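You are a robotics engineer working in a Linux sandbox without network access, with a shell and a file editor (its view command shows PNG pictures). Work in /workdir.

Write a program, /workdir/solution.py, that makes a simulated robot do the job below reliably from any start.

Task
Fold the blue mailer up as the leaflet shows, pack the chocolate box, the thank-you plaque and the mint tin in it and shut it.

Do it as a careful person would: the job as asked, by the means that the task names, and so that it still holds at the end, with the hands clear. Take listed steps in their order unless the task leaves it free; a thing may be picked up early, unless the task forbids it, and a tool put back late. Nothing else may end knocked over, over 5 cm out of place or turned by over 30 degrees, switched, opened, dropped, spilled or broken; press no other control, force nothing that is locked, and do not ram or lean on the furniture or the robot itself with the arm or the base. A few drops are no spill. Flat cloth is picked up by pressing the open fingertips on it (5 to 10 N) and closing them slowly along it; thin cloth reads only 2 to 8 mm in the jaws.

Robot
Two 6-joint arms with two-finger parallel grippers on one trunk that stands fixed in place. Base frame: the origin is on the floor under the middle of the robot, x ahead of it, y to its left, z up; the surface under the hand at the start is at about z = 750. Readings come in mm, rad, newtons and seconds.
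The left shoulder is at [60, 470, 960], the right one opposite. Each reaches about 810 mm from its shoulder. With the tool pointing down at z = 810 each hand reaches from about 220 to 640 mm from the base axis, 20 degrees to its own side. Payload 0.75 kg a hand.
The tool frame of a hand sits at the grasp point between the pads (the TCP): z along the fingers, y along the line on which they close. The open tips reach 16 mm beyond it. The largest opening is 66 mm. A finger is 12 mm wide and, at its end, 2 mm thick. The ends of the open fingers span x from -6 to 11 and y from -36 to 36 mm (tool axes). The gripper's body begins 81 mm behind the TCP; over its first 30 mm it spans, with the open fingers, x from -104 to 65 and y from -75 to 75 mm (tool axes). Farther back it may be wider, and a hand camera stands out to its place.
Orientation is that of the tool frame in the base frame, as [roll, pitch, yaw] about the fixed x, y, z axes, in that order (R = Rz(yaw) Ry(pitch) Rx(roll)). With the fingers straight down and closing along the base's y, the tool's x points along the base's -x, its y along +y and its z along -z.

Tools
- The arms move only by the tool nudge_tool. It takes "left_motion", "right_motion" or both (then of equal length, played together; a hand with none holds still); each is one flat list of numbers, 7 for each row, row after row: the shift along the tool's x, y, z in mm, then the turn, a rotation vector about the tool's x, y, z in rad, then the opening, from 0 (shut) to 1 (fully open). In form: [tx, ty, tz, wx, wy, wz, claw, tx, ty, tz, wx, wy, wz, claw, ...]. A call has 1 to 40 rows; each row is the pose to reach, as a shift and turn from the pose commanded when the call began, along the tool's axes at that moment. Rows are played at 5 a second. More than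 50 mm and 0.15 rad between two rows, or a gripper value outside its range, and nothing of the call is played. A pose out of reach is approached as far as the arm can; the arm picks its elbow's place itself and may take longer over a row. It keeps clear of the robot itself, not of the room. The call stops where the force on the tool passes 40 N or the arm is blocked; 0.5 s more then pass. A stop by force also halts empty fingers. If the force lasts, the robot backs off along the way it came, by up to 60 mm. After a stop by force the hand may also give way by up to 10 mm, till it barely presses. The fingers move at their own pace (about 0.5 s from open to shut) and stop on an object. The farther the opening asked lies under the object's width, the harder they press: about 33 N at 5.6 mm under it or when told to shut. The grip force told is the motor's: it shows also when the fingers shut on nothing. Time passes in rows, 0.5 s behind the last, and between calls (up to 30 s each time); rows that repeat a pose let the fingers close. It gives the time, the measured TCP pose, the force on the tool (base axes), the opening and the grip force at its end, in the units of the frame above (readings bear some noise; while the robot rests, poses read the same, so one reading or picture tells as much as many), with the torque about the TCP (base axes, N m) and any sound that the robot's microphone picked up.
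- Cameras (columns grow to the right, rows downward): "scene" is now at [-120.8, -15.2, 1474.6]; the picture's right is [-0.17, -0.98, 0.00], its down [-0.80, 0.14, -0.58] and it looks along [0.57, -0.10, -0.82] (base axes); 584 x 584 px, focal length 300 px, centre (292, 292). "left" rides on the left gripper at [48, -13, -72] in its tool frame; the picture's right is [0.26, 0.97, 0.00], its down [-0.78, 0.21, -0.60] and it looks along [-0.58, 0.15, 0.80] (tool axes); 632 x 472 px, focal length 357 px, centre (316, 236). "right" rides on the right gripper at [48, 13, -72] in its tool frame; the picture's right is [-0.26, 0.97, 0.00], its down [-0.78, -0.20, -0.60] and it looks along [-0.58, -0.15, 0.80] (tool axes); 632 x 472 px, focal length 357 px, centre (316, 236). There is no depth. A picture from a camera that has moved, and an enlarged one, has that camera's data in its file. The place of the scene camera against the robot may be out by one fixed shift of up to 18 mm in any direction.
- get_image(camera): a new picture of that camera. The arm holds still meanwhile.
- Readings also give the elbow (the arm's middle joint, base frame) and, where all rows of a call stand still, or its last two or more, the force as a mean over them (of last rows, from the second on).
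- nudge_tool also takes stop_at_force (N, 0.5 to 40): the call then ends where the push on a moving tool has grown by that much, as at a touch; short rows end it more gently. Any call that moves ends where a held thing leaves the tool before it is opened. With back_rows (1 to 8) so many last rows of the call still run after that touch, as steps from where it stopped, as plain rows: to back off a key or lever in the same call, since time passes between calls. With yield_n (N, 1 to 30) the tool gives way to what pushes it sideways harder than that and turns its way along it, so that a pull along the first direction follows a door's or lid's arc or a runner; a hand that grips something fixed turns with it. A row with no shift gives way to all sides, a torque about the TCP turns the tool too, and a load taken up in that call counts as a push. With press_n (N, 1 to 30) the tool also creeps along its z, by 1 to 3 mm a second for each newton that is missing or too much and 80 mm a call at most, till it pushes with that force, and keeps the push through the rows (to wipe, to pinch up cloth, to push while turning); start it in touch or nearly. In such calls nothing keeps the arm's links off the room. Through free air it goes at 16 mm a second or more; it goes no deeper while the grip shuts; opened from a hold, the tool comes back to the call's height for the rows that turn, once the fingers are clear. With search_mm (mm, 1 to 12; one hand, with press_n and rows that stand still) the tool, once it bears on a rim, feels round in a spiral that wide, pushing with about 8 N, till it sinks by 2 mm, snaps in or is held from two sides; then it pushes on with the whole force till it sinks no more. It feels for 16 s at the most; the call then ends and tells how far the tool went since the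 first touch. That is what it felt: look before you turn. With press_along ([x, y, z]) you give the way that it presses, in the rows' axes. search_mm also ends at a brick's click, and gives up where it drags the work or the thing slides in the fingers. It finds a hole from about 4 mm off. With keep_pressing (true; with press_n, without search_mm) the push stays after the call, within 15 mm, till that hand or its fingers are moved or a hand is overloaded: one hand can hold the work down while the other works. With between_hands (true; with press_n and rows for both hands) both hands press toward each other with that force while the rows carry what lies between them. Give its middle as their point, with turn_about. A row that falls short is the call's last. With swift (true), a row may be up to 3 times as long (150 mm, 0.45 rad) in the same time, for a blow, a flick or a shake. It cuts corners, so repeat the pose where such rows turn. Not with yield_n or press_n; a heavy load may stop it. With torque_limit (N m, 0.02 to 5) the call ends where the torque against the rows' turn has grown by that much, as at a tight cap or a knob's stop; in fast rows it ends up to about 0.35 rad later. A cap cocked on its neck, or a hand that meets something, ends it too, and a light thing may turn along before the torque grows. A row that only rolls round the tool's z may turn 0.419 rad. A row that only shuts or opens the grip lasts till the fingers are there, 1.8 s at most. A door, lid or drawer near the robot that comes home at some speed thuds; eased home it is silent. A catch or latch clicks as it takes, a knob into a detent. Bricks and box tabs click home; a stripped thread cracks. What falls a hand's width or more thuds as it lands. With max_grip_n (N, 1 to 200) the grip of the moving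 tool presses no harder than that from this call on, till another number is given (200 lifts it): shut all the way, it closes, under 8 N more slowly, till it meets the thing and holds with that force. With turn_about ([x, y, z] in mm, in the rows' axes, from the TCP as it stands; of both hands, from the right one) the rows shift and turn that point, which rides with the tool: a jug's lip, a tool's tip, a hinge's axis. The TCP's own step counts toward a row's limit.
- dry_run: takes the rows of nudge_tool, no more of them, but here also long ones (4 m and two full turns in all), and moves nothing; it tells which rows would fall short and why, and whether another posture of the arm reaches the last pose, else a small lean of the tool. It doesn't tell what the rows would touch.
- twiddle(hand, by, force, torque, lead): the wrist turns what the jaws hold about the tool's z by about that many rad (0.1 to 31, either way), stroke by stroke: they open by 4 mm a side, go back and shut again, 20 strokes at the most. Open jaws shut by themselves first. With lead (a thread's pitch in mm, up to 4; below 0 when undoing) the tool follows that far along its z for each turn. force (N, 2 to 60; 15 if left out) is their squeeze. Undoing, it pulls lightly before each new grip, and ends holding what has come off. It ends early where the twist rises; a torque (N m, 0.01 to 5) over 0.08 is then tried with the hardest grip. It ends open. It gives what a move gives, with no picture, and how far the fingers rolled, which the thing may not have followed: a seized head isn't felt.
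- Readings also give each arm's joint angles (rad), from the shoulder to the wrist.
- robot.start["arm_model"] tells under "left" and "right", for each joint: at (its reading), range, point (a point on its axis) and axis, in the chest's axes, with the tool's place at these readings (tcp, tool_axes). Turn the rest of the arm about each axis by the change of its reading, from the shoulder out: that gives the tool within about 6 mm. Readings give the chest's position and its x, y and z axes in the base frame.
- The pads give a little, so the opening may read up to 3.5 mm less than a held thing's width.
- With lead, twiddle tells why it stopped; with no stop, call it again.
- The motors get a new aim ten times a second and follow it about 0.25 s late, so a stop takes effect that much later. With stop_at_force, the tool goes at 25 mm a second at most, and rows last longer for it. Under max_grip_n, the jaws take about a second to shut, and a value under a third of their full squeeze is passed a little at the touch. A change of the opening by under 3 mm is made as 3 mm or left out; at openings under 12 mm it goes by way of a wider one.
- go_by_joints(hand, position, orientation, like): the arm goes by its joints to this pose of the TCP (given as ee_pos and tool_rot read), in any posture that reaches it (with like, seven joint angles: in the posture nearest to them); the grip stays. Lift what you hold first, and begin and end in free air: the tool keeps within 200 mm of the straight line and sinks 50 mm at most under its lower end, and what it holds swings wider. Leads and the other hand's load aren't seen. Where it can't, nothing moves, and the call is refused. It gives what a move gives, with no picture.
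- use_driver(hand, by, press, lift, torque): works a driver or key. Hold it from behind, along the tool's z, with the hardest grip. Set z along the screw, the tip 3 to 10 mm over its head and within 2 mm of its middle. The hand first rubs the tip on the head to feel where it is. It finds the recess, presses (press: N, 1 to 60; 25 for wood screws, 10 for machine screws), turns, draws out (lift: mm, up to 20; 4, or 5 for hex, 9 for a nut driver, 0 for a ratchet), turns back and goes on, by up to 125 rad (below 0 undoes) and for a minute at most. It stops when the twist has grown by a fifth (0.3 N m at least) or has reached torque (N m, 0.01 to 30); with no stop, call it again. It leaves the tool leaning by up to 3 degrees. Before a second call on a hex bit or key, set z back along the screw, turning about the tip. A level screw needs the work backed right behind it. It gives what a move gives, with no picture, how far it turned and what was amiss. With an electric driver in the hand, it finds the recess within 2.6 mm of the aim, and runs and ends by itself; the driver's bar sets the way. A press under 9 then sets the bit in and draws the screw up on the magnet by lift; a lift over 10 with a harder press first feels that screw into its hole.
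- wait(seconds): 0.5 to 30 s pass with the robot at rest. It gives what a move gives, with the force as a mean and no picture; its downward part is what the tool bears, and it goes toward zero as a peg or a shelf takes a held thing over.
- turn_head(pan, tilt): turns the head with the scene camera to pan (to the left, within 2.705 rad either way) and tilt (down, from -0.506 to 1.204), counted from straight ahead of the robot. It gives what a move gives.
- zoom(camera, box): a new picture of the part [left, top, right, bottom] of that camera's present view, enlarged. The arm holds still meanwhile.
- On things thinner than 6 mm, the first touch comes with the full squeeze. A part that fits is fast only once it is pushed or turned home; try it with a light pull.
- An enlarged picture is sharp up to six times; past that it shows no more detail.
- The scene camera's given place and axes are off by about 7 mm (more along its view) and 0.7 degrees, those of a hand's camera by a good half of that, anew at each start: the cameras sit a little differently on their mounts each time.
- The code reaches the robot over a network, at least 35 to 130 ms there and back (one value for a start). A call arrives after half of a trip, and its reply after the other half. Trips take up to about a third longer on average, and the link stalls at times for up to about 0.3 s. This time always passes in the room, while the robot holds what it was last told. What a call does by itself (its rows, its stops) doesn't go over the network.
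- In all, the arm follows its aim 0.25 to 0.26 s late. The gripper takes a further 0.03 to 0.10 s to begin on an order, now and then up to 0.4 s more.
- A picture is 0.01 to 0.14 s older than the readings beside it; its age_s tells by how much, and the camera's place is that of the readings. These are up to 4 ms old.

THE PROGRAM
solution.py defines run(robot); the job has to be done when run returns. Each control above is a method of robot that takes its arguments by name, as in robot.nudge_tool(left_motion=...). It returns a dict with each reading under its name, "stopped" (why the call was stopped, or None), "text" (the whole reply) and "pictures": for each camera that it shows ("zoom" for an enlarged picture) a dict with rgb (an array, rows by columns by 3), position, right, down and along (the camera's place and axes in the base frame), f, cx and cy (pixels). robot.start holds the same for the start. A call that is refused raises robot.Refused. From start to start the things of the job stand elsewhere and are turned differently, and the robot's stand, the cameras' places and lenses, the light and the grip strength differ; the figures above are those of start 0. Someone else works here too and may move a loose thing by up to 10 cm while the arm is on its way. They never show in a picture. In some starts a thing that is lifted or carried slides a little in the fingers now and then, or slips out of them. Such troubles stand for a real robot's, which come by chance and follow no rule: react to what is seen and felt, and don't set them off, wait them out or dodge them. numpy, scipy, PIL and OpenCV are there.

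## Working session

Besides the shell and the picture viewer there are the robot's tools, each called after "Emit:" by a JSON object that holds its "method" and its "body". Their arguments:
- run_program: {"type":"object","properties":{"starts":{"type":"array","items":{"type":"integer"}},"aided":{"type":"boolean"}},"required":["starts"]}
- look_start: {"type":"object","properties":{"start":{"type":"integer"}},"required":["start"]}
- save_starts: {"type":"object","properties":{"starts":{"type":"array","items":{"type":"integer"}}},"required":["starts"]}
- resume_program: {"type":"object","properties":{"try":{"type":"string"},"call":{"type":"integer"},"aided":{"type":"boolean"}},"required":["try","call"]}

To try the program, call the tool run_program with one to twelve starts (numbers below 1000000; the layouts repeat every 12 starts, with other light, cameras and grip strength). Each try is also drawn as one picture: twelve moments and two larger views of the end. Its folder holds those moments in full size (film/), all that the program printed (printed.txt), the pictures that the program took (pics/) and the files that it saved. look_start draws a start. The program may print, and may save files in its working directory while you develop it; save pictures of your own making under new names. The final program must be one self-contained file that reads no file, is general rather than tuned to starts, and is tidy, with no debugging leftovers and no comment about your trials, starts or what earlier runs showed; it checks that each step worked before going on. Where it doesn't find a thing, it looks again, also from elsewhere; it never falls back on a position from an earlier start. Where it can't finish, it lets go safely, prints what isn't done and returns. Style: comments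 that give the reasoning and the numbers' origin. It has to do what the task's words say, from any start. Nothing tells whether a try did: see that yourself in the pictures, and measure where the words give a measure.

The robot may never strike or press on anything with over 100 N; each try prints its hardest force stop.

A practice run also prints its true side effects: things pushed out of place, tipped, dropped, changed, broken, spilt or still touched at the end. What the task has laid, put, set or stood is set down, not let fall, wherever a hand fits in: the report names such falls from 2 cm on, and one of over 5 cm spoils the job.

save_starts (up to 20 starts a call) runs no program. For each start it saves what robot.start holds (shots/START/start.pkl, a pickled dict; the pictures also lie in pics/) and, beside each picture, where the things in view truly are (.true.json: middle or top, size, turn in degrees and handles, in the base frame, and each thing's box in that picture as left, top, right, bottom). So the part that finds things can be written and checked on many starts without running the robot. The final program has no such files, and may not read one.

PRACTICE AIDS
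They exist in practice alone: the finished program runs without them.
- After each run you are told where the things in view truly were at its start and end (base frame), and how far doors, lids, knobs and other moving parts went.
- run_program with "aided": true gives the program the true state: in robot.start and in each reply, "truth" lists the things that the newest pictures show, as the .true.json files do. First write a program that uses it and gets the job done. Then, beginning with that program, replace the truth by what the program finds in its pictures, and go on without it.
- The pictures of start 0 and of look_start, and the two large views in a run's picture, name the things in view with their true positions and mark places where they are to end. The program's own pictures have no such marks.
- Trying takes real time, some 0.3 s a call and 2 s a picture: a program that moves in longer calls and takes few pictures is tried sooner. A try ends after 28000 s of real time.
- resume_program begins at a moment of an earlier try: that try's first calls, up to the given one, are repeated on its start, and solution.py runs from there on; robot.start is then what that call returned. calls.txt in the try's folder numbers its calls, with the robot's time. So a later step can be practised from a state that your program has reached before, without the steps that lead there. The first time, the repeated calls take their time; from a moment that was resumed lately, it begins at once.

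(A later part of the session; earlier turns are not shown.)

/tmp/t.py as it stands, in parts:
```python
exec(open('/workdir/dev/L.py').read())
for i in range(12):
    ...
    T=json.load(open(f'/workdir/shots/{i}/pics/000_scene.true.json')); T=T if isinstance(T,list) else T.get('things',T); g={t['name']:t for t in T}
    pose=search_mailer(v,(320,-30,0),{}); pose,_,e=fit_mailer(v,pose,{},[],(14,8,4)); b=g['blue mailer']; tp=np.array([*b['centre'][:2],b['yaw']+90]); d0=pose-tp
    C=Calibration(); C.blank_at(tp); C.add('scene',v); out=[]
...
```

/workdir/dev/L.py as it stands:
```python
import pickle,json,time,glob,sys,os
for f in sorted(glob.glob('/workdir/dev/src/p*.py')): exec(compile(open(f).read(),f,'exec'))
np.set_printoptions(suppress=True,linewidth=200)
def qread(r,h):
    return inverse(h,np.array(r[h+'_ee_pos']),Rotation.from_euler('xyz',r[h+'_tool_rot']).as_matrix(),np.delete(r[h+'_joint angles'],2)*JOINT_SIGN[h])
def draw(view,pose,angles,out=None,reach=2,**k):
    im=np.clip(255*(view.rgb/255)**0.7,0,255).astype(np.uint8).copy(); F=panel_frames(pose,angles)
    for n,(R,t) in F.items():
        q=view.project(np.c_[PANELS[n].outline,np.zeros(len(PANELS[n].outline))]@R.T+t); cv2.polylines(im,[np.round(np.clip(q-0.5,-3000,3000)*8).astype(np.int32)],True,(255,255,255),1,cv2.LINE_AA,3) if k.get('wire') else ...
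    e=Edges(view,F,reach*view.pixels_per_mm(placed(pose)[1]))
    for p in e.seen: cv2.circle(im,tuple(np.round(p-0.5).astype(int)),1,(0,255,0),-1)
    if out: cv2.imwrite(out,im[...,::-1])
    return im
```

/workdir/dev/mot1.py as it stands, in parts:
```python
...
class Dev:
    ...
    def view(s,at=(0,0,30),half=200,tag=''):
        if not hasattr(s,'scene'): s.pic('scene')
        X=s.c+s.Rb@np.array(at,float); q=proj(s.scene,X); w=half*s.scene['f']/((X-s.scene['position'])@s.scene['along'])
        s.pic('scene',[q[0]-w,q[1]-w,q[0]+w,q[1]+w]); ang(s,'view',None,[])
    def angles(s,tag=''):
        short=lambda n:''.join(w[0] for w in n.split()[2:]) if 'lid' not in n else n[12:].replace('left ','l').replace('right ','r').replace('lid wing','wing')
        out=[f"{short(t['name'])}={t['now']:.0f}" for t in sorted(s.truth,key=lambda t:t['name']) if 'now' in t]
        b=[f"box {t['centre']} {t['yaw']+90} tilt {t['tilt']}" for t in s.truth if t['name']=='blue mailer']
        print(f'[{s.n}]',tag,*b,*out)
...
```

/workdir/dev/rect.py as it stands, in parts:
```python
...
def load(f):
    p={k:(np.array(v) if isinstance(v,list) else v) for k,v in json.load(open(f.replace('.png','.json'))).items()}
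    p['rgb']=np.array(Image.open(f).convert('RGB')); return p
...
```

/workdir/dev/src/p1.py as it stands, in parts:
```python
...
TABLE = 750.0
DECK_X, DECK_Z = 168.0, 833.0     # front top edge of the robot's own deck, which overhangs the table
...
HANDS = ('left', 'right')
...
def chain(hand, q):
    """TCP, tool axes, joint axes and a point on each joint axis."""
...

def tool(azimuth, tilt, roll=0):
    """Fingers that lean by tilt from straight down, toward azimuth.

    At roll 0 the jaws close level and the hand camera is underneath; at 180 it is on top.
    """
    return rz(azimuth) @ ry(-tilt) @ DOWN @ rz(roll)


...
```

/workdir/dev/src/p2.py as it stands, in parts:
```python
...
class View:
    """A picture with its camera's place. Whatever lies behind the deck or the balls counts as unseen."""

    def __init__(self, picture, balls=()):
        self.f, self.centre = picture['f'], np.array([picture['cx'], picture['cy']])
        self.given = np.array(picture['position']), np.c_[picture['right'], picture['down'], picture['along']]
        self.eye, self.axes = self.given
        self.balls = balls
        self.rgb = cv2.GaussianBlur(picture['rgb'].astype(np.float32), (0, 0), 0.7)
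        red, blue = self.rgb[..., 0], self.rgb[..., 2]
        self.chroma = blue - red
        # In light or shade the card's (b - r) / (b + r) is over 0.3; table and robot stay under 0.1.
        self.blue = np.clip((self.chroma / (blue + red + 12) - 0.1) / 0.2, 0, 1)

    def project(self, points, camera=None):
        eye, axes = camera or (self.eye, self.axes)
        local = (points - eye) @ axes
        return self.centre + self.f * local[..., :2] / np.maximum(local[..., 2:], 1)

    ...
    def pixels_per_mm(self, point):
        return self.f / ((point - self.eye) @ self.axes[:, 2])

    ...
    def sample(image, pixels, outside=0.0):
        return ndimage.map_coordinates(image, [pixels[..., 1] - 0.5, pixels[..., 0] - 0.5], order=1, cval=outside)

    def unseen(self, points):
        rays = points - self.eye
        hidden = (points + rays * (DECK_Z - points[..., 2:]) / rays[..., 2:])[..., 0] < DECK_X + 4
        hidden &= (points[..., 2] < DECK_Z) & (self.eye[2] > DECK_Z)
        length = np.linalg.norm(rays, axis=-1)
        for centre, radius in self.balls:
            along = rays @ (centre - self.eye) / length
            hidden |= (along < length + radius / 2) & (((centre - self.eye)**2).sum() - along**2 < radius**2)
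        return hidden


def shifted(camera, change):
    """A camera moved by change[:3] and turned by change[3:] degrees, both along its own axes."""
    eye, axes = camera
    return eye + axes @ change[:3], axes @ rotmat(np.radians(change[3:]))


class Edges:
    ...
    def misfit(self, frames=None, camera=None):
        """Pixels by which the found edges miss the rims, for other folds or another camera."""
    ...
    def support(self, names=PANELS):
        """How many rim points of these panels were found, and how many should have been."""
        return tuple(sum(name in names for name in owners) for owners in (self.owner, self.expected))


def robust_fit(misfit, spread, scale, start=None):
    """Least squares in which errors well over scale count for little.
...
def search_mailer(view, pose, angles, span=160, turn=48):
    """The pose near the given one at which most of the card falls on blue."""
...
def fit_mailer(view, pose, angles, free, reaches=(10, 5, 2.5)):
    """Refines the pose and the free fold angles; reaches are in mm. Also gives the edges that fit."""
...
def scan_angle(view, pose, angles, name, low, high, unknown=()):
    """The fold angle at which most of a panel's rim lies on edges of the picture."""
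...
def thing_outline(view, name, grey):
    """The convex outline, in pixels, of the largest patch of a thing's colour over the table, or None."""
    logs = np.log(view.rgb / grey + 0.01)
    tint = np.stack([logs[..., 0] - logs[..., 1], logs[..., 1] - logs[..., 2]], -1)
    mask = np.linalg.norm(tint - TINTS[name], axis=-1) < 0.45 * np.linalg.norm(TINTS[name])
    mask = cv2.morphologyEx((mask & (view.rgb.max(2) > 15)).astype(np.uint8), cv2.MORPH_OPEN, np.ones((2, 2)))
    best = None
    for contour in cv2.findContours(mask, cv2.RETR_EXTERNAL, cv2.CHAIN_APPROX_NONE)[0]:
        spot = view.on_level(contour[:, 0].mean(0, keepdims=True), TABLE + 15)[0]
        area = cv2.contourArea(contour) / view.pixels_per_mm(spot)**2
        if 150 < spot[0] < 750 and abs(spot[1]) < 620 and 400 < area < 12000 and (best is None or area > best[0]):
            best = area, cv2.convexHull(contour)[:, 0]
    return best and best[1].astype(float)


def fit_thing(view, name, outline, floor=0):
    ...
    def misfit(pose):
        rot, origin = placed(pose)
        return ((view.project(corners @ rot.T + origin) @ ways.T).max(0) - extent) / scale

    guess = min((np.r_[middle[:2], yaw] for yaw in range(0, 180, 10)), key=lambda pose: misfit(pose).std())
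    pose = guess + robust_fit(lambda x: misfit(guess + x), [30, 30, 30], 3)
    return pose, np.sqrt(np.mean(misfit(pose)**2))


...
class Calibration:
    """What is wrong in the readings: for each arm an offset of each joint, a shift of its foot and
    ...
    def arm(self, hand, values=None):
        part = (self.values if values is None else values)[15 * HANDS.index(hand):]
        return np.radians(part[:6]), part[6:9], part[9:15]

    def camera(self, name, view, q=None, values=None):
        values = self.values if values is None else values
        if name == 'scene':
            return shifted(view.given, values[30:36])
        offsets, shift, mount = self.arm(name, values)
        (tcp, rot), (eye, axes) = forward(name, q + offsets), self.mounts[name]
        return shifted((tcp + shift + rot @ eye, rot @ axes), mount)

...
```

View /tmp/m.png

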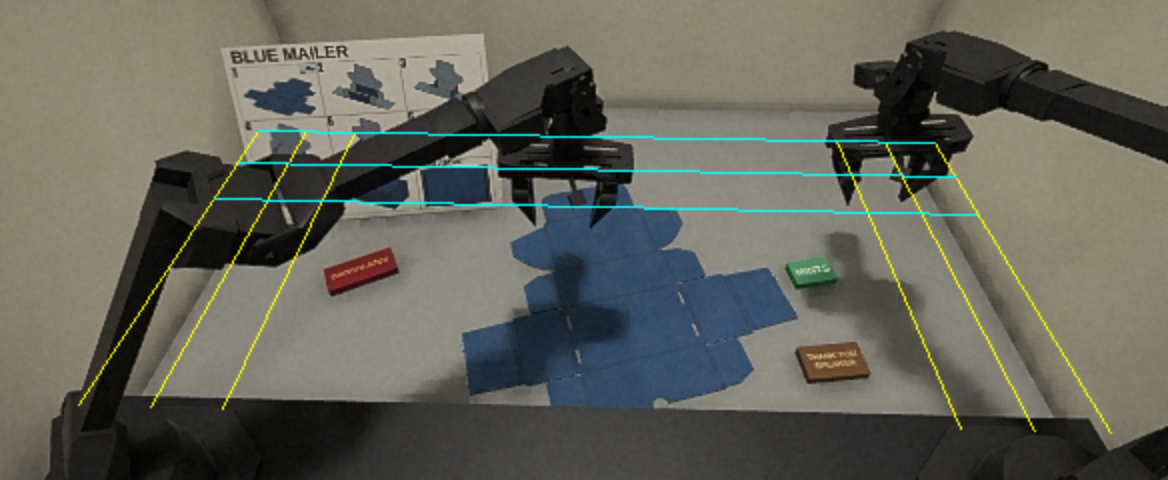

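```bash
cd /workdir; python3 - <<'E'
p='/workdir/dev/src/p2.py'; s=open(p).read()
s=s.replace('''    """A picture with its camera's place. Whatever lies behind the deck or the balls counts as unseen."""

    def __init__(self, picture, balls=()):
''','''    """A picture with its camera's place, as given and as corrected."""

    def __init__(self, picture):
''').replace('''        self.balls = balls
''','''        self.covered = np.zeros(picture['rgb'].shape[:2], np.uint8)
''')
a=s.index('    def unseen(self'); b=s.index('def shifted(')
s=s[:a]+'''    def cover(self, balls):
        for centre, radius in balls:
            cv2.circle(self.covered, tuple(int(k) for k in self.project(centre)),
                       int(radius * abs(self.pixels_per_mm(centre))), 1, -1)

    def unseen(self, points):
        """Which points lie behind the deck or behind an arm."""
        rays = points - self.eye
        hidden = (points + rays * (DECK_Z - points[..., 2:]) / rays[..., 2:])[..., 0] < DECK_X + 6
        hidden &= (points[..., 2] < DECK_Z) & (self.eye[2] > DECK_Z)
        return hidden | (self.sample(self.covered, self.project(points)) > 0)


'''+s[b:]
s=s.replace('''    mask = cv2.morphologyEx((mask & (view.rgb.max(2) > 15)).astype(np.uint8), cv2.MORPH_OPEN, np.ones((2, 2)))
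''','''    # Thin fringes and the flutes' brown go; the gaps that the lettering leaves are closed.
    size = int(5 * view.pixels_per_mm(np.array([400, 0, TABLE]))) | 1
    mask = cv2.morphologyEx((mask & (view.rgb.max(2) > 15)).astype(np.uint8), cv2.MORPH_CLOSE, np.ones((3, 3)))
    mask = cv2.morphologyEx(mask, cv2.MORPH_OPEN, cv2.getStructuringElement(cv2.MORPH_ELLIPSE, (size, size)))
''').replace("cv2.convexHull(contour)[:, 0]\n    return best and best[1].astype(float)","cv2.convexHull(contour)[:, 0] + 0.5\n    return best and best[1]")
s=s.replace('''        return ((view.project(corners @ rot.T + origin) @ ways.T).max(0) - extent) / scale

    guess = min((np.r_[middle[:2], yaw] for yaw in range(0, 180, 10)), key=lambda pose: misfit(pose).std())
    pose = guess + robust_fit(lambda x: misfit(guess + x), [30, 30, 30], 3)
    return pose, np.sqrt(np.mean(misfit(pose)**2))
''','''        errors = ((view.project(corners @ rot.T + origin) @ ways.T).max(0) - extent) / scale
        return errors - np.clip(errors.mean(), 0, 1 + 1.5 / scale)     # blur takes a little off all round

    guesses = [np.r_[middle[:2], yaw] for yaw in range(0, 180, 30)]
    pose = min((guess + robust_fit(lambda x: misfit(guess + x), [50, 50, 50], 6) for guess in guesses),
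               key=lambda pose: misfit(pose).std())
    return pose, np.sqrt(np.mean(misfit(pose)**2))
''')
open(p,'w').write(s)
p='/workdir/dev/src/p1.py'; s=open(p).read()
s=s.replace('''def tool(azimuth''','''def arm_balls(hand, q, opening):
    """Balls (middle, radius) that together hold the arm, to tell what it hides."""
    tcp, rot, _, (top, _, elbow, wrist, _, _) = chain(hand, q)
    balls = [((0, s * (opening / 2 + y), z), r) for s in (1, -1) for y, z, r in ((0, 8, 11), (6, -12, 19), (12, -42, 28))]
    balls += [((0, y, -82), 34) for y in (-55, 0, 55)] + [((0, 0, z), 52) for z in (-130, -170, -210)]
    balls += [((50, 0, -82), 28), ((-40, 0, -118), 30), ((-85, 0, -114), 40)]
    links = np.r_[np.linspace(wrist, elbow, 7), np.linspace(elbow, top, 7)]
    return [(tcp + rot @ middle, r) for middle, r in balls] + [(middle, 52) for middle in links]


def tool(azimuth''')
open(p,'w').write(s)
E
python3 /tmp/t.py
cat > /tmp/t6.py <<'E'
exec(open('/workdir/dev/L.py').read())
C=Calibration(); C.values=pickle.load(open('/workdir/dev/cal2.pkl','rb'))[0]
NM=lambda n:n[12:].replace('lid wing','wing')
A={}; ims=[]; rng=np.random.default_rng(0)
for r in (17,41,42,43,48,49,50,51,52,55,58):
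    for e in pickle.load(open(f'/workdir/runs/{r:03d}_start2/log.pkl','rb')):
        if e['kind']!='pic': continue
        now={NM(t['name']):t['now'] for t in e['truth'] or [] if 'now' in t}; A.update(now)
        for t in e['truth'] or []:
            if t['name']=='blue mailer': tp=np.array([*t['centre'][:2],t['yaw']+90.])
        if e['cam']!='scene' or e['pic']['f']<400: continue
        v=View(e['pic']); v.eye,v.axes=C.camera('scene',v)
        for h in HANDS: off,sh,_=C.arm(h); v.cover([(c+sh,k) for c,k in arm_balls(h,qread(e['r'],h)+off,e['r'][h+'_width'])])
        free=[n for n in A if abs(A[n])>5 and 'top' not in n and 'inner' not in n]; t0=time.time()
        g={n:a+(rng.uniform(-4,4) if n in free else 0) for n,a in A.items()}
        p=search_mailer(v,tp+[50,-60,15],g); p0=p-tp; p,g,ed=fit_mailer(v,p,g,free); sh=lambda n:''.join(w[0] for w in n.split())
        print(r,e['n'],p0.round(),(p-tp).round(1),ed.support(),round(time.time()-t0,1),' '.join(f"{sh(n)}{g[n]-A[n]:+.0f}({ed.support([n])[0]}/{ed.support([n])[1]})" for n in free))
        t0=time.time(); print('    scan',' '.join(f"{sh(n)}{A[n]:.0f}:{scan_angle(v,p,g,n,-60 if n=='lid' else 0,125,free)-A[n]:+.0f}" for n in free),round(time.time()-t0,1))
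        ims.append(draw(v,p,g))
ims=ims[:8]+[ims[0]*0]*(8-len(ims)); cv2.imwrite('/tmp/m.png',cv2.resize(np.vstack([np.hstack(ims[:4]),np.hstack(ims[4:])])[...,::-1],None,fx=.65,fy=.65,interpolation=cv2.INTER_AREA))
E
python3 /tmp/t6.py
```

```text
0 [14.  9.  0.] (306, 352) ([0, -2, -1], 2.1) ([-1, -3, 1], 2.1) ([-2, -3, -3], 1.3)
1 [ 20. -26.  -0.] (329, 377) ([-1, 3, 0], 2.0) ([1, -1, 1], 2.0) ([0, 0, 0], 1.2)
2 [ 4.  2. -1.] (359, 425) ([-1, -1, 0], 1.9) ([2, 0, 0], 0.9) ([1, 0, 0], 0.8)
3 [13.  0.  1.] (321, 365) ([3, 1, 0], 1.2) ([-1, 1, 0], 0.9) ([-2, 1, -1], 1.0)
4 [ -1. -12.  -0.] (303, 350) ([1, 2, 0], 2.1) ([-2, 0, 2], 2.4) ([-1, 1, -1], 1.6)
5 [ 5. -3.  1.] (329, 379) ([2, 1, 1], 1.6) ([2, 1, -1], 2.2) ([1, 0, 1], 1.4)
6 [29.  7. -0.] (312, 386) ([0, 3, -1], 1.8) ([1, -1, 0], 1.6) ([2, 1, 1], 1.4)
7 [ 6. 12.  0.] (306, 337) ([2, -3, 0], 1.3) ([-2, 1, 2], 1.1) ([-1, -1, -1], 1.3)
8 [  9. -10.  -1.] (319, 388) ([-1, 0, 0], 1.7) ([3, -1, -1], 1.4) ([3, -1, 4], 1.3)
9 [  1. -10.  -0.] (314, 356) ([1, -1, -1], 0.9) ([0, 3, 1], 1.1) ([0, 1, 0], 1.0)
10 [-2. -6. -0.] (322, 356) ([2, 1, 0], 1.1) ([0, 1, 0], 1.5) ([0, 2, -3], 1.3)
11 [12. -1. -0.] (343, 418) ([0, -1, 0], 0.9) ([0, 0, 0], 0.8) ([0, 0, -1], 1.4)
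17 30 [-10.  10.  -0.] [ 0.8  0.7 -0.4] (183, 215) 0.5 rw+2(41/41)
    scan rw19:+1 0.1
41 44 [0. 1. 2.] [-0.4  0.2  0.7] (167, 180) 0.5 lbe-0(16/19) rbe-4(0/0) l+1(2/2) bw-2(0/0)
    scan lbe-77:+77 rbe-77:+77 l-63:+3 bw161:-161 0.6
43 144 [-5. 64. -3.] [-9.7 55.2 -0.2] (73, 90) 0.6 row+3(1/1) lbe+1(0/0) rfe+2(0/1) rbe+0(0/0) lfe+3(0/0) fw+2(43/55) rw-4(0/0) l+3(0/0) bw+0(0/0)
    scan row89:+21 lbe65:-65 rfe89:-89 rbe89:-89 lfe50:-50 fw85:+1 rw10:-10 l-36:+126 bw85:-85 1.1
43 146 [-19. 100.   1.] [-17.3  92.3   0.2] (72, 82) 0.6 row+2(0/0) lbe-3(0/0) rfe+3(0/1) rbe+0(0/0) lfe-2(0/0) fw+1(44/47) rw-4(1/1) l-3(0/0) bw+5(0/0)
    scan row89:-87 lbe7:-7 rfe89:-89 rbe89:-89 lfe19:-19 fw85:+1 rw10:+38 l-36:+120 bw85:-85 1.0
48 215 [137. -43.  49.] [139.8 -45.1  48.8] (58, 343) 0.6 row+2(0/13) lbe+1(0/30) rfe-1(0/0) rbe+3(0/1) lfe+4(0/13) fw+2(10/85) rw+1(0/1) l+5(2/2) bw+1(0/0)
    scan row90:-90 lbe90:-62 rfe90:-32 rbe90:-88 lfe89:+17 fw90:-28 rw10:-10 l-37:+61 bw87:-1 1.0
49 216 [101. -44.  72.] [104.4 -37.2  81.6] (11, 147) 0.5 low-3(1/12) row+2(0/2) lbe+0(0/15) rfe-2(0/0) rbe-0(0/1) lfe+3(0/0) fw+3(0/0) rw-1(0/8) l+1(0/1) bw-1(0/0)
    scan low39:+81 row90:+24 lbe94:-94 rfe90:-80 rbe90:-90 lfe99:-99 fw88:-2 rw10:-10 l-40:+38 bw87:-57 1.3
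51 273 [ 45. -24.  73.] [42.  -3.6 89.7] (84, 327) 0.7 low+4(27/50) row-1(0/2) lbe+2(12/13) rfe+3(0/13) rbe-2(0/4) lfe+3(12/28) fw-5(0/41) rw+3(0/25) lw+3(0/37) l+2(0/0) bw+8(0/0) tf-3(5/64)
    scan low90:-32 row90:+18 lbe90:+2 rfe90:-26 rbe90:-90 lfe90:+0 fw89:-29 rw96:-94 lw89:-69 l-36:-18 bw88:-40 tf60:-40 1.4
52 301 [158. -19.  73.] [157.4 -29.7  75.7] (28, 175) 0.5 low-1(3/52) row-3(0/0) lbe-0(0/8) rfe+2(2/2) rbe-2(0/0) lfe-4(2/9) fw+3(0/0) rw-2(0/0) lw-1(2/44) l+1(0/1) bw-4(0/0) tf+1(0/0)
    scan low90:-34 row90:+28 lbe90:-84 rfe90:+0 rbe90:-90 lfe90:-90 fw89:-7 rw96:-96 lw89:-57 l-36:+10 bw88:-52 tf60:-60 1.4
52 316 [  1. -21.  -3.] [ 0.5 -9.9 -0.1] (71, 99) 0.6 low-2(0/0) row+4(0/0) lbe-1(0/0) rfe-3(0/0) rbe+1(0/0) lfe+3(0/0) fw+0(8/34) rw+4(0/0) lw-0(0/0) l+3(34/34) bw-1(1/1) tf+3(21/21)
    scan low90:-10 row90:-90 lbe90:-16 rfe90:-90 rbe90:-90 lfe90:-16 fw89:+35 rw96:-96 lw89:-19 l80:+2 bw86:-6 tf62:+2 1.3
52 326 [ 16.   6. -10.] [12.   4.9 -5.3] (109, 136) 0.6 low+4(0/0) row-5(17/17) lbe+2(0/0) rfe-0(0/0) rbe+0(0/0) lfe+2(0/0) fw+10(41/41) rw+2(2/2) lw+2(0/0) l+6(8/11) bw-2(0/0) tf-1(1/15)
    scan low90:-90 row90:-6 lbe90:-90 rfe90:-52 rbe90:-90 lfe90:-90 fw91:+33 rw96:-2 lw97:-97 l47:+77 bw90:-90 tf62:-26 1.3
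55 320 [ 26. -21.  16.] [ 10.5 -19.4   9. ] (70, 225) 0.6 low+7(16/41) row+4(0/13) lbe-4(0/0) rfe+3(0/0) rbe+4(0/0) lfe+4(0/0) fw+2(21/84) rw+4(0/0) lw+3(0/0) l+3(12/21) bw-0(0/1) tf-2(0/0)
    scan low90:-14 row90:+12 lbe90:-20 rfe90:-44 rbe90:-90 lfe91:-35 fw89:-37 rw96:-96 lw89:-3 l62:+42 bw87:-87 tf114:-54 1.4
58 336 [ 5. -1.  1.] [ 1.7 -2.5  0.1] (175, 187) 0.7 low+3(0/0) row+3(10/11) lbe-2(0/0) rfe+0(0/0) rbe-0(0/0) lfe+3(0/0) fw+1(53/55) rw+2(0/0) lw+1(0/0) l-4(39/39) bw+0(0/0) tf-5(31/31)
    scan low90:-16 row90:+2 lbe90:-90 rfe90:-14 rbe90:-14 lfe90:-12 fw89:+1 rw96:-38 lw89:-11 l91:-17 bw91:-91 tf88:-6 1.4
```

View /tmp/m.png

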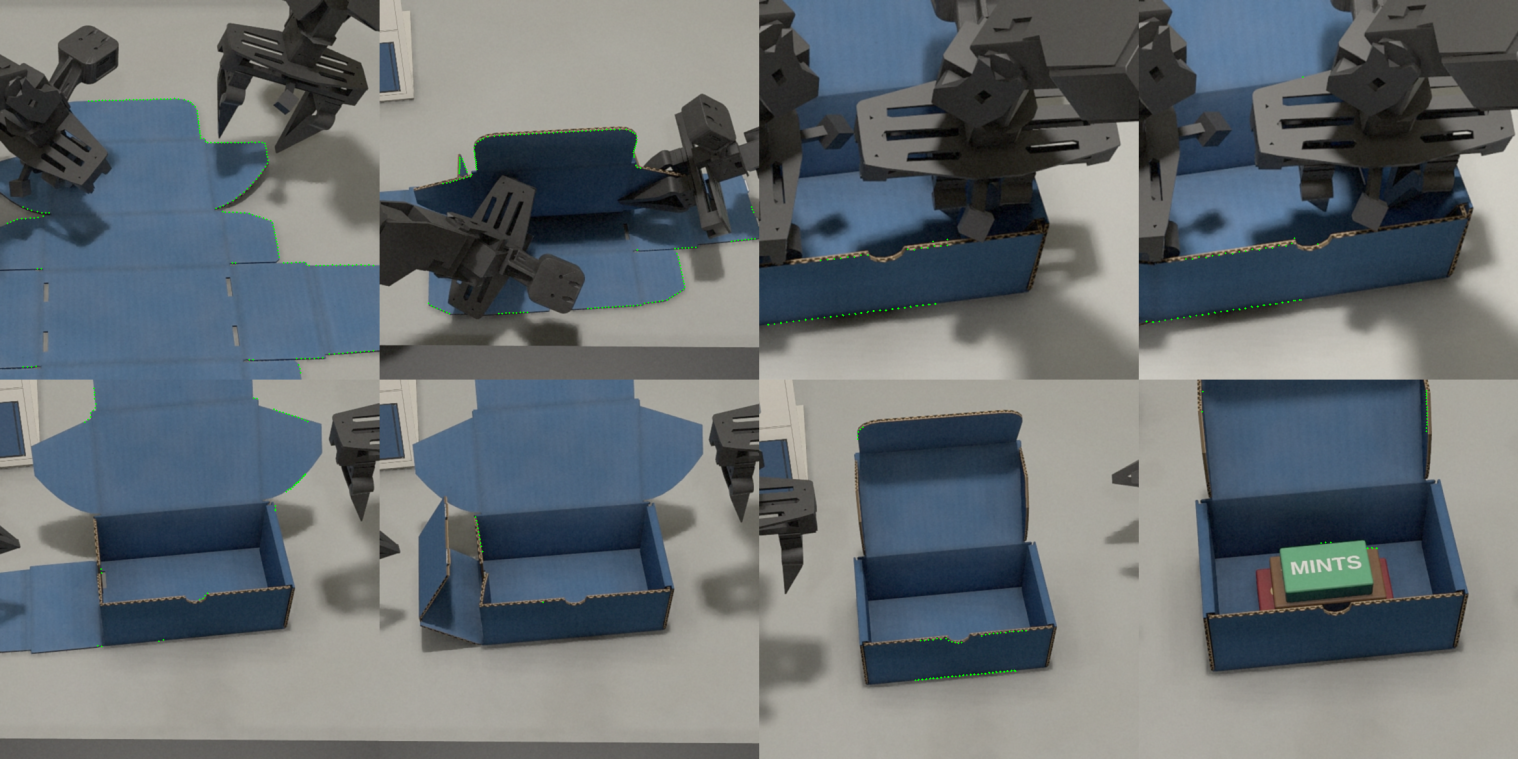

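```bash
cd /workdir; ls; ls dev dev/src; wc dev/src/*.py dev/mot1.py; cat dev/src/p1.py
```

```text
dev
pics
runs
shots
solution.py
start0
dev:
L.py
base0.py
cal2.pkl
col.py
dry.py
geom.py
jerr.py
kin.py
lib.py
mk.py
mont.py
mot0.py
mot1.py
rect.py
sag.py
src
tips.py
vis0.py
work.pkl

dev/src:
p1.py
p2.py
  248  1540 10977 dev/src/p1.py
  368  2477 20006 dev/src/p2.py
  526  1748 38154 dev/mot1.py
 1142  5765 69137 total
"""Folds a roll-end mailer from its flat blank, packs three things in it and shuts it.

The arms' readings are degrees off and the folds need millimetres, so the program first calibrates
both arms and all cameras on the blank's known outline. After that the scene camera measures the
mailer's place and fold angles before and after every step, and a step that has not taken is redone.

Lengths are in mm, forces in N; angles are in degrees, except joint angles (rad).
"""
import cv2
import numpy as np
from scipy import ndimage
from scipy.spatial.transform import Rotation


class Trouble(Exception):
    """A step cannot go on as planned."""


# ---------------------------------------------------------------------------------- geometry

def rx(deg):
    c, s = np.cos(np.radians(deg)), np.sin(np.radians(deg))
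    return np.array([[1, 0, 0], [0, c, -s], [0, s, c]])


def ry(deg):
    c, s = np.cos(np.radians(deg)), np.sin(np.radians(deg))
    return np.array([[c, 0, s], [0, 1, 0], [-s, 0, c]])


def rz(deg):
    c, s = np.cos(np.radians(deg)), np.sin(np.radians(deg))
    return np.array([[c, -s, 0], [s, c, 0], [0, 0, 1]])


def rotvec(matrix):
    return Rotation.from_matrix(matrix).as_rotvec()


def rotmat(vector):
    return cv2.Rodrigues(np.array(vector, float))[0]


def unit(v):
    return np.asarray(v, float) / np.linalg.norm(v, axis=-1, keepdims=True)


def wrap(deg, period=360):
    return (deg + period / 2) % period - period / 2


def grid(*axes):
    """All combinations of the axes' values, one to a row."""
    return np.stack(np.meshgrid(*axes, indexing='ij'), -1).reshape(-1, len(axes))


TABLE = 750.0
DECK_X, DECK_Z = 168.0, 833.0     # front top edge of the robot's own deck, which overhangs the table


def placed(pose):
    """Rotation and origin of a frame that lies on the table at pose = (x, y, yaw)."""
    return rz(pose[2]), np.array([pose[0], pose[1], TABLE])


# ---------------------------------------------------------------------------------- the arms

HANDS = ('left', 'right')
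SIDE = {'left': 1, 'right': -1}
OTHER = {'left': 'right', 'right': 'left'}

# Links and joint ranges from robot.start["arm_model"]. Both arms are built alike; the left one
# only counts three of its joints the other way round.
UPPER_ARM, FOREARM, WRIST_TO_TCP = np.array([59.55, 0, 300.0]), 300.0, 199.7
JOINT_MIN = np.array([-3.054, -1.815, 0.035, -3.054, -1.832, -3.054])
JOINT_MAX = np.array([3.054, 1.221, 3.106, 3.054, 2.199, 3.054])
JOINT_SIGN = {'left': np.array([-1, 1, 1, -1, 1, -1]), 'right': np.ones(6)}
FLANGE = np.array([[0, 0, 1.0], [0, 1, 0], [-1, 0, 0]])
DOWN = np.diag([-1.0, 1, -1])
JAWS = 66.0
# The fingers in the tool frame, measured in the hand cameras' pictures: the end of the shut pair, and
# three edges near the end of an open one. A finger's outer flank slopes by 22 degrees.
FINGERTIP = np.array([2.8, 0, 15.4])
FINGER_EDGES = (((-0.1, 32.4, 15.4), (5.7, 32.4, 15.4)),
                ((-2.7, 32.6, 13.5), (-6.0, 33.4, 3.3)),
                ((8.1, 35.0, 13.5), (10.2, 39.2, 3.3)))


def shoulder(hand):
    return np.array([60.0, 470.0 * SIDE[hand], 960.0])


def chain(hand, q):
    """TCP, tool axes, joint axes and a point on each joint axis."""
    a = np.degrees(q)
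    top, turn = shoulder(hand), rz(a[0])
    upper = turn @ ry(a[1])
    elbow = top + upper @ UPPER_ARM
    fore = upper @ ry(a[2] - 90)
    wrist = elbow + fore[:, 0] * FOREARM
    rolled = fore @ rx(a[3])
    end = rolled @ ry(a[4]) @ rx(a[5])
    axes = np.array([[0, 0, 1.0], turn[:, 1], turn[:, 1], fore[:, 0], rolled[:, 1], end[:, 0]])
    return wrist + end[:, 0] * WRIST_TO_TCP, end @ FLANGE, axes, np.array([top, top, elbow, wrist, wrist, wrist])


def forward(hand, q):
    return chain(hand, q)[:2]


def flipped(q):
    """The other wrist posture that gives the same tool pose."""
    return q + [0, 0, 0, np.pi, -2 * q[4], np.pi]


def inverse(hand, tcp, rot, near=None):
    """Elbow-up joint angles: the wrist posture nearest to near, else the one bent downward."""
    wrist = tcp - rot[:, 2] * WRIST_TO_TCP - shoulder(hand)
    span, upper = np.linalg.norm(wrist), np.linalg.norm(UPPER_ARM)
    if not 30 < span < upper + FOREARM - 0.01:
        raise Trouble(f'the {hand} arm cannot reach that far')
    crank = np.arctan2(UPPER_ARM[0], UPPER_ARM[2])
    q1 = np.arctan2(wrist[1], wrist[0])
    q2 = (np.arctan2(np.hypot(*wrist[:2]), wrist[2]) - crank
          - np.arccos((upper**2 + span**2 - FOREARM**2) / (2 * upper * span)))
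    q3 = np.pi + crank - np.arccos((upper**2 + FOREARM**2 - span**2) / (2 * upper * FOREARM))
    m = (rz(np.degrees(q1)) @ ry(np.degrees(q2 + q3) - 90)).T @ rot @ FLANGE.T
    q = np.array([q1, q2, q3, np.arctan2(m[1, 0], -m[2, 0]), np.arccos(np.clip(m[0, 0], -1, 1)),
                  np.arctan2(m[0, 1], m[0, 2])])
    if near is None:
        return q
    return min((near + wrap(k - near, 2 * np.pi) for k in (q, flipped(q))), key=lambda k: np.abs(k - near).sum())


def arm_balls(hand, q, opening):
    """Balls (middle, radius) that together hold the arm, to tell what it hides."""
    tcp, rot, _, (top, _, elbow, wrist, _, _) = chain(hand, q)
    balls = [((0, s * (opening / 2 + y), z), r) for s in (1, -1) for y, z, r in ((0, 8, 11), (6, -12, 19), (12, -42, 28))]
    balls += [((0, y, -82), 34) for y in (-55, 0, 55)] + [((0, 0, z), 52) for z in (-130, -170, -210)]
    balls += [((50, 0, -82), 28), ((-40, 0, -118), 30), ((-85, 0, -114), 40)]
    links = np.r_[np.linspace(wrist, elbow, 7), np.linspace(elbow, top, 7)]
    return [(tcp + rot @ middle, r) for middle, r in balls] + [(middle, 52) for middle in links]


def tool(azimuth, tilt, roll=0):
    """Fingers that lean by tilt from straight down, toward azimuth.

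    At roll 0 the jaws close level and the hand camera is underneath; at 180 it is on top.
    """
    return rz(azimuth) @ ry(-tilt) @ DOWN @ rz(roll)


# ---------------------------------------------------------------------------------- the mailer
# Its frame: origin on the table under the middle of the base, u toward the lid, v to the left.
# All sizes are measured on the flat blank; the creases lie in the card's middle plane.

CARD = 2.8
MID = CARD / 2
HALF_DEPTH, HALF_WIDTH = 56.5, 98.1     # from the middle of the base to its creases
FRONT_EDGE, LID_CREASE, TUCK_CREASE = -130.5, 131.4, 238.5
WING_CREASE, WING_EDGE = 87.2, 152.0
INNER_EDGE = 251.5                      # free edge of an inner wall, between its tabs


class Panel:
    """A flat convex piece of the blank that turns up about hinge (two points, in the turn's sense)."""

    def __init__(self, parent, hinge, outline, cut):
        self.parent, self.outline = parent, np.array(outline, float)
        self.hinge = np.array([*hinge[0], 0.0])
        self.axis = unit(np.array([*hinge[1], 0.0]) - self.hinge)
        ends = np.roll(self.outline, -1, axis=0)
        self.normals = unit((ends - self.outline)[:, ::-1] * [1, -1])
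        self.normals *= np.sign(((self.outline - self.outline.mean(0)) * self.normals).sum(1))[:, None]
        self.reach = (self.outline * self.normals).sum(1)
        # Points every 4 mm along the rim; cut has a "c" for each side that is a cut, not a crease.
        rim = [(*(a + unit(b - a) * along), 0, *normal, 0, kind == 'c')
               for a, b, normal, kind in zip(self.outline, ends, self.normals, cut)
               for length in [np.linalg.norm(b - a)] if length > 6
               for along in np.linspace(2.5, length - 2.5, int(length / 4))]
        rim = np.array([p for p in rim if not is_notch_or_tab(*p[:2])], float)
        self.rim, self.outward, self.cut = rim[:, :3], rim[:, 3:6], rim[:, 6] > 0
        face = grid(*[np.arange(low + 3, high, 12) for low, high in zip(self.outline.min(0), self.outline.max(0))])
        face = np.r_[face[self.outside(face) < -2], (self.rim - 3 * self.outward)[::3, :2]]
        self.face = np.c_[face, np.zeros(len(face))]

    def outside(self, points):
        """How far points of the panel's plane lie outside it; below zero inside."""
        return (points[:, :2] @ self.normals.T - self.reach).max(1)


def is_notch_or_tab(u, v):
    return (u < FRONT_EDGE + 1 and abs(v) < 14) or (abs(v) > INNER_EDGE - 1 and 16 < abs(u) < 43)


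def make_panels():
    def strip(near, far, half):
        return [(near, half), (far, half), (far, -half), (near, -half)]

    def across(u):
        return (u, 0), (u, -np.sign(u))

    tuck = [(TUCK_CREASE, 82), (284, 82), (295, 79), (304, 70.5), (307, 59)]
    panels = {
        'base': Panel(None, across(1), strip(-HALF_DEPTH, HALF_DEPTH, HALF_WIDTH), '----'),
        'front wall': Panel('base', across(-HALF_DEPTH), strip(-HALF_DEPTH, FRONT_EDGE, 94.9), '-c--'),
        'back wall': Panel('base', across(HALF_DEPTH), strip(HALF_DEPTH, LID_CREASE, 94.9), '----'),
        'lid': Panel('back wall', across(LID_CREASE), strip(LID_CREASE, TUCK_CREASE, WING_CREASE), '----'),
        'tuck flap': Panel('lid', across(TUCK_CREASE), tuck + [(u, -v) for u, v in tuck[::-1]], 'c' * 9 + '-')}
    ear = [(59.3, 94.9), (59.3, 143), (63, 146.5), (113.5, 146.5), (127, 121), (128.5, 94.9)]
    wing = [(132, WING_CREASE), (134, 100), (137.5, 111), (146, 124), (160, 138), (178.5, WING_EDGE),
            (209.5, WING_EDGE), (231.5, WING_CREASE)]

    def band(near, far, half_near, half_far):
        return [(half_near, near), (half_far, far), (-half_far, far), (-half_near, near)]

    for hand, s in SIDE.items():
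        for name, parent, outline, cut in (
                ('back ear', 'back wall', ear, 'ccccc-'),
                ('front ear', 'front wall', [(-u, v) for u, v in ear], 'ccccc-'),
                ('wing', 'lid', wing, 'ccccccc-'),
                ('outer wall', 'base', band(HALF_WIDTH, 173.3, 57.5, 57.5), 'c-c-'),
                ('wall top', hand + ' outer wall', band(173.3, 180.1, 53.5, 53.5), 'c-c-'),
                ('inner wall', hand + ' wall top', band(180.1, INNER_EDGE, 53.5, 50.7), 'ccc-')):
            crease = s * outline[0][1]
            panels[f'{hand} {name}'] = Panel(parent, ((0, crease), (s, crease)), np.array(outline) * [1, s], cut)
    return panels


PANELS = make_panels()


def panel_frames(pose, angles):
    """Rotation and origin that carry each panel from the flat blank to where it is folded."""
    rot, origin = placed(pose)
    frames = {None: (rot, origin + [0, 0, MID])}
    for name, panel in PANELS.items():
        rot, origin = frames[panel.parent]
        turn = rotmat(np.radians(angles.get(name, 0)) * panel.axis)
        frames[name] = rot @ turn, origin + rot @ (panel.hinge - turn @ panel.hinge)
    del frames[None]
    return frames


# The things to pack, in the order of the stack: length, width and height.
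THINGS = {'chocolate box': (110, 50, 17), 'thank-you plaque': (90, 52, 16), 'mint tin': (70, 45, 16)}
# Their colours against the table's grey, as log(red / green) and log(green / blue).
TINTS = {'chocolate box': (1.2, 0.0), 'thank-you plaque': (0.39, 0.48), 'mint tin': (-0.62, 0.35)}
```

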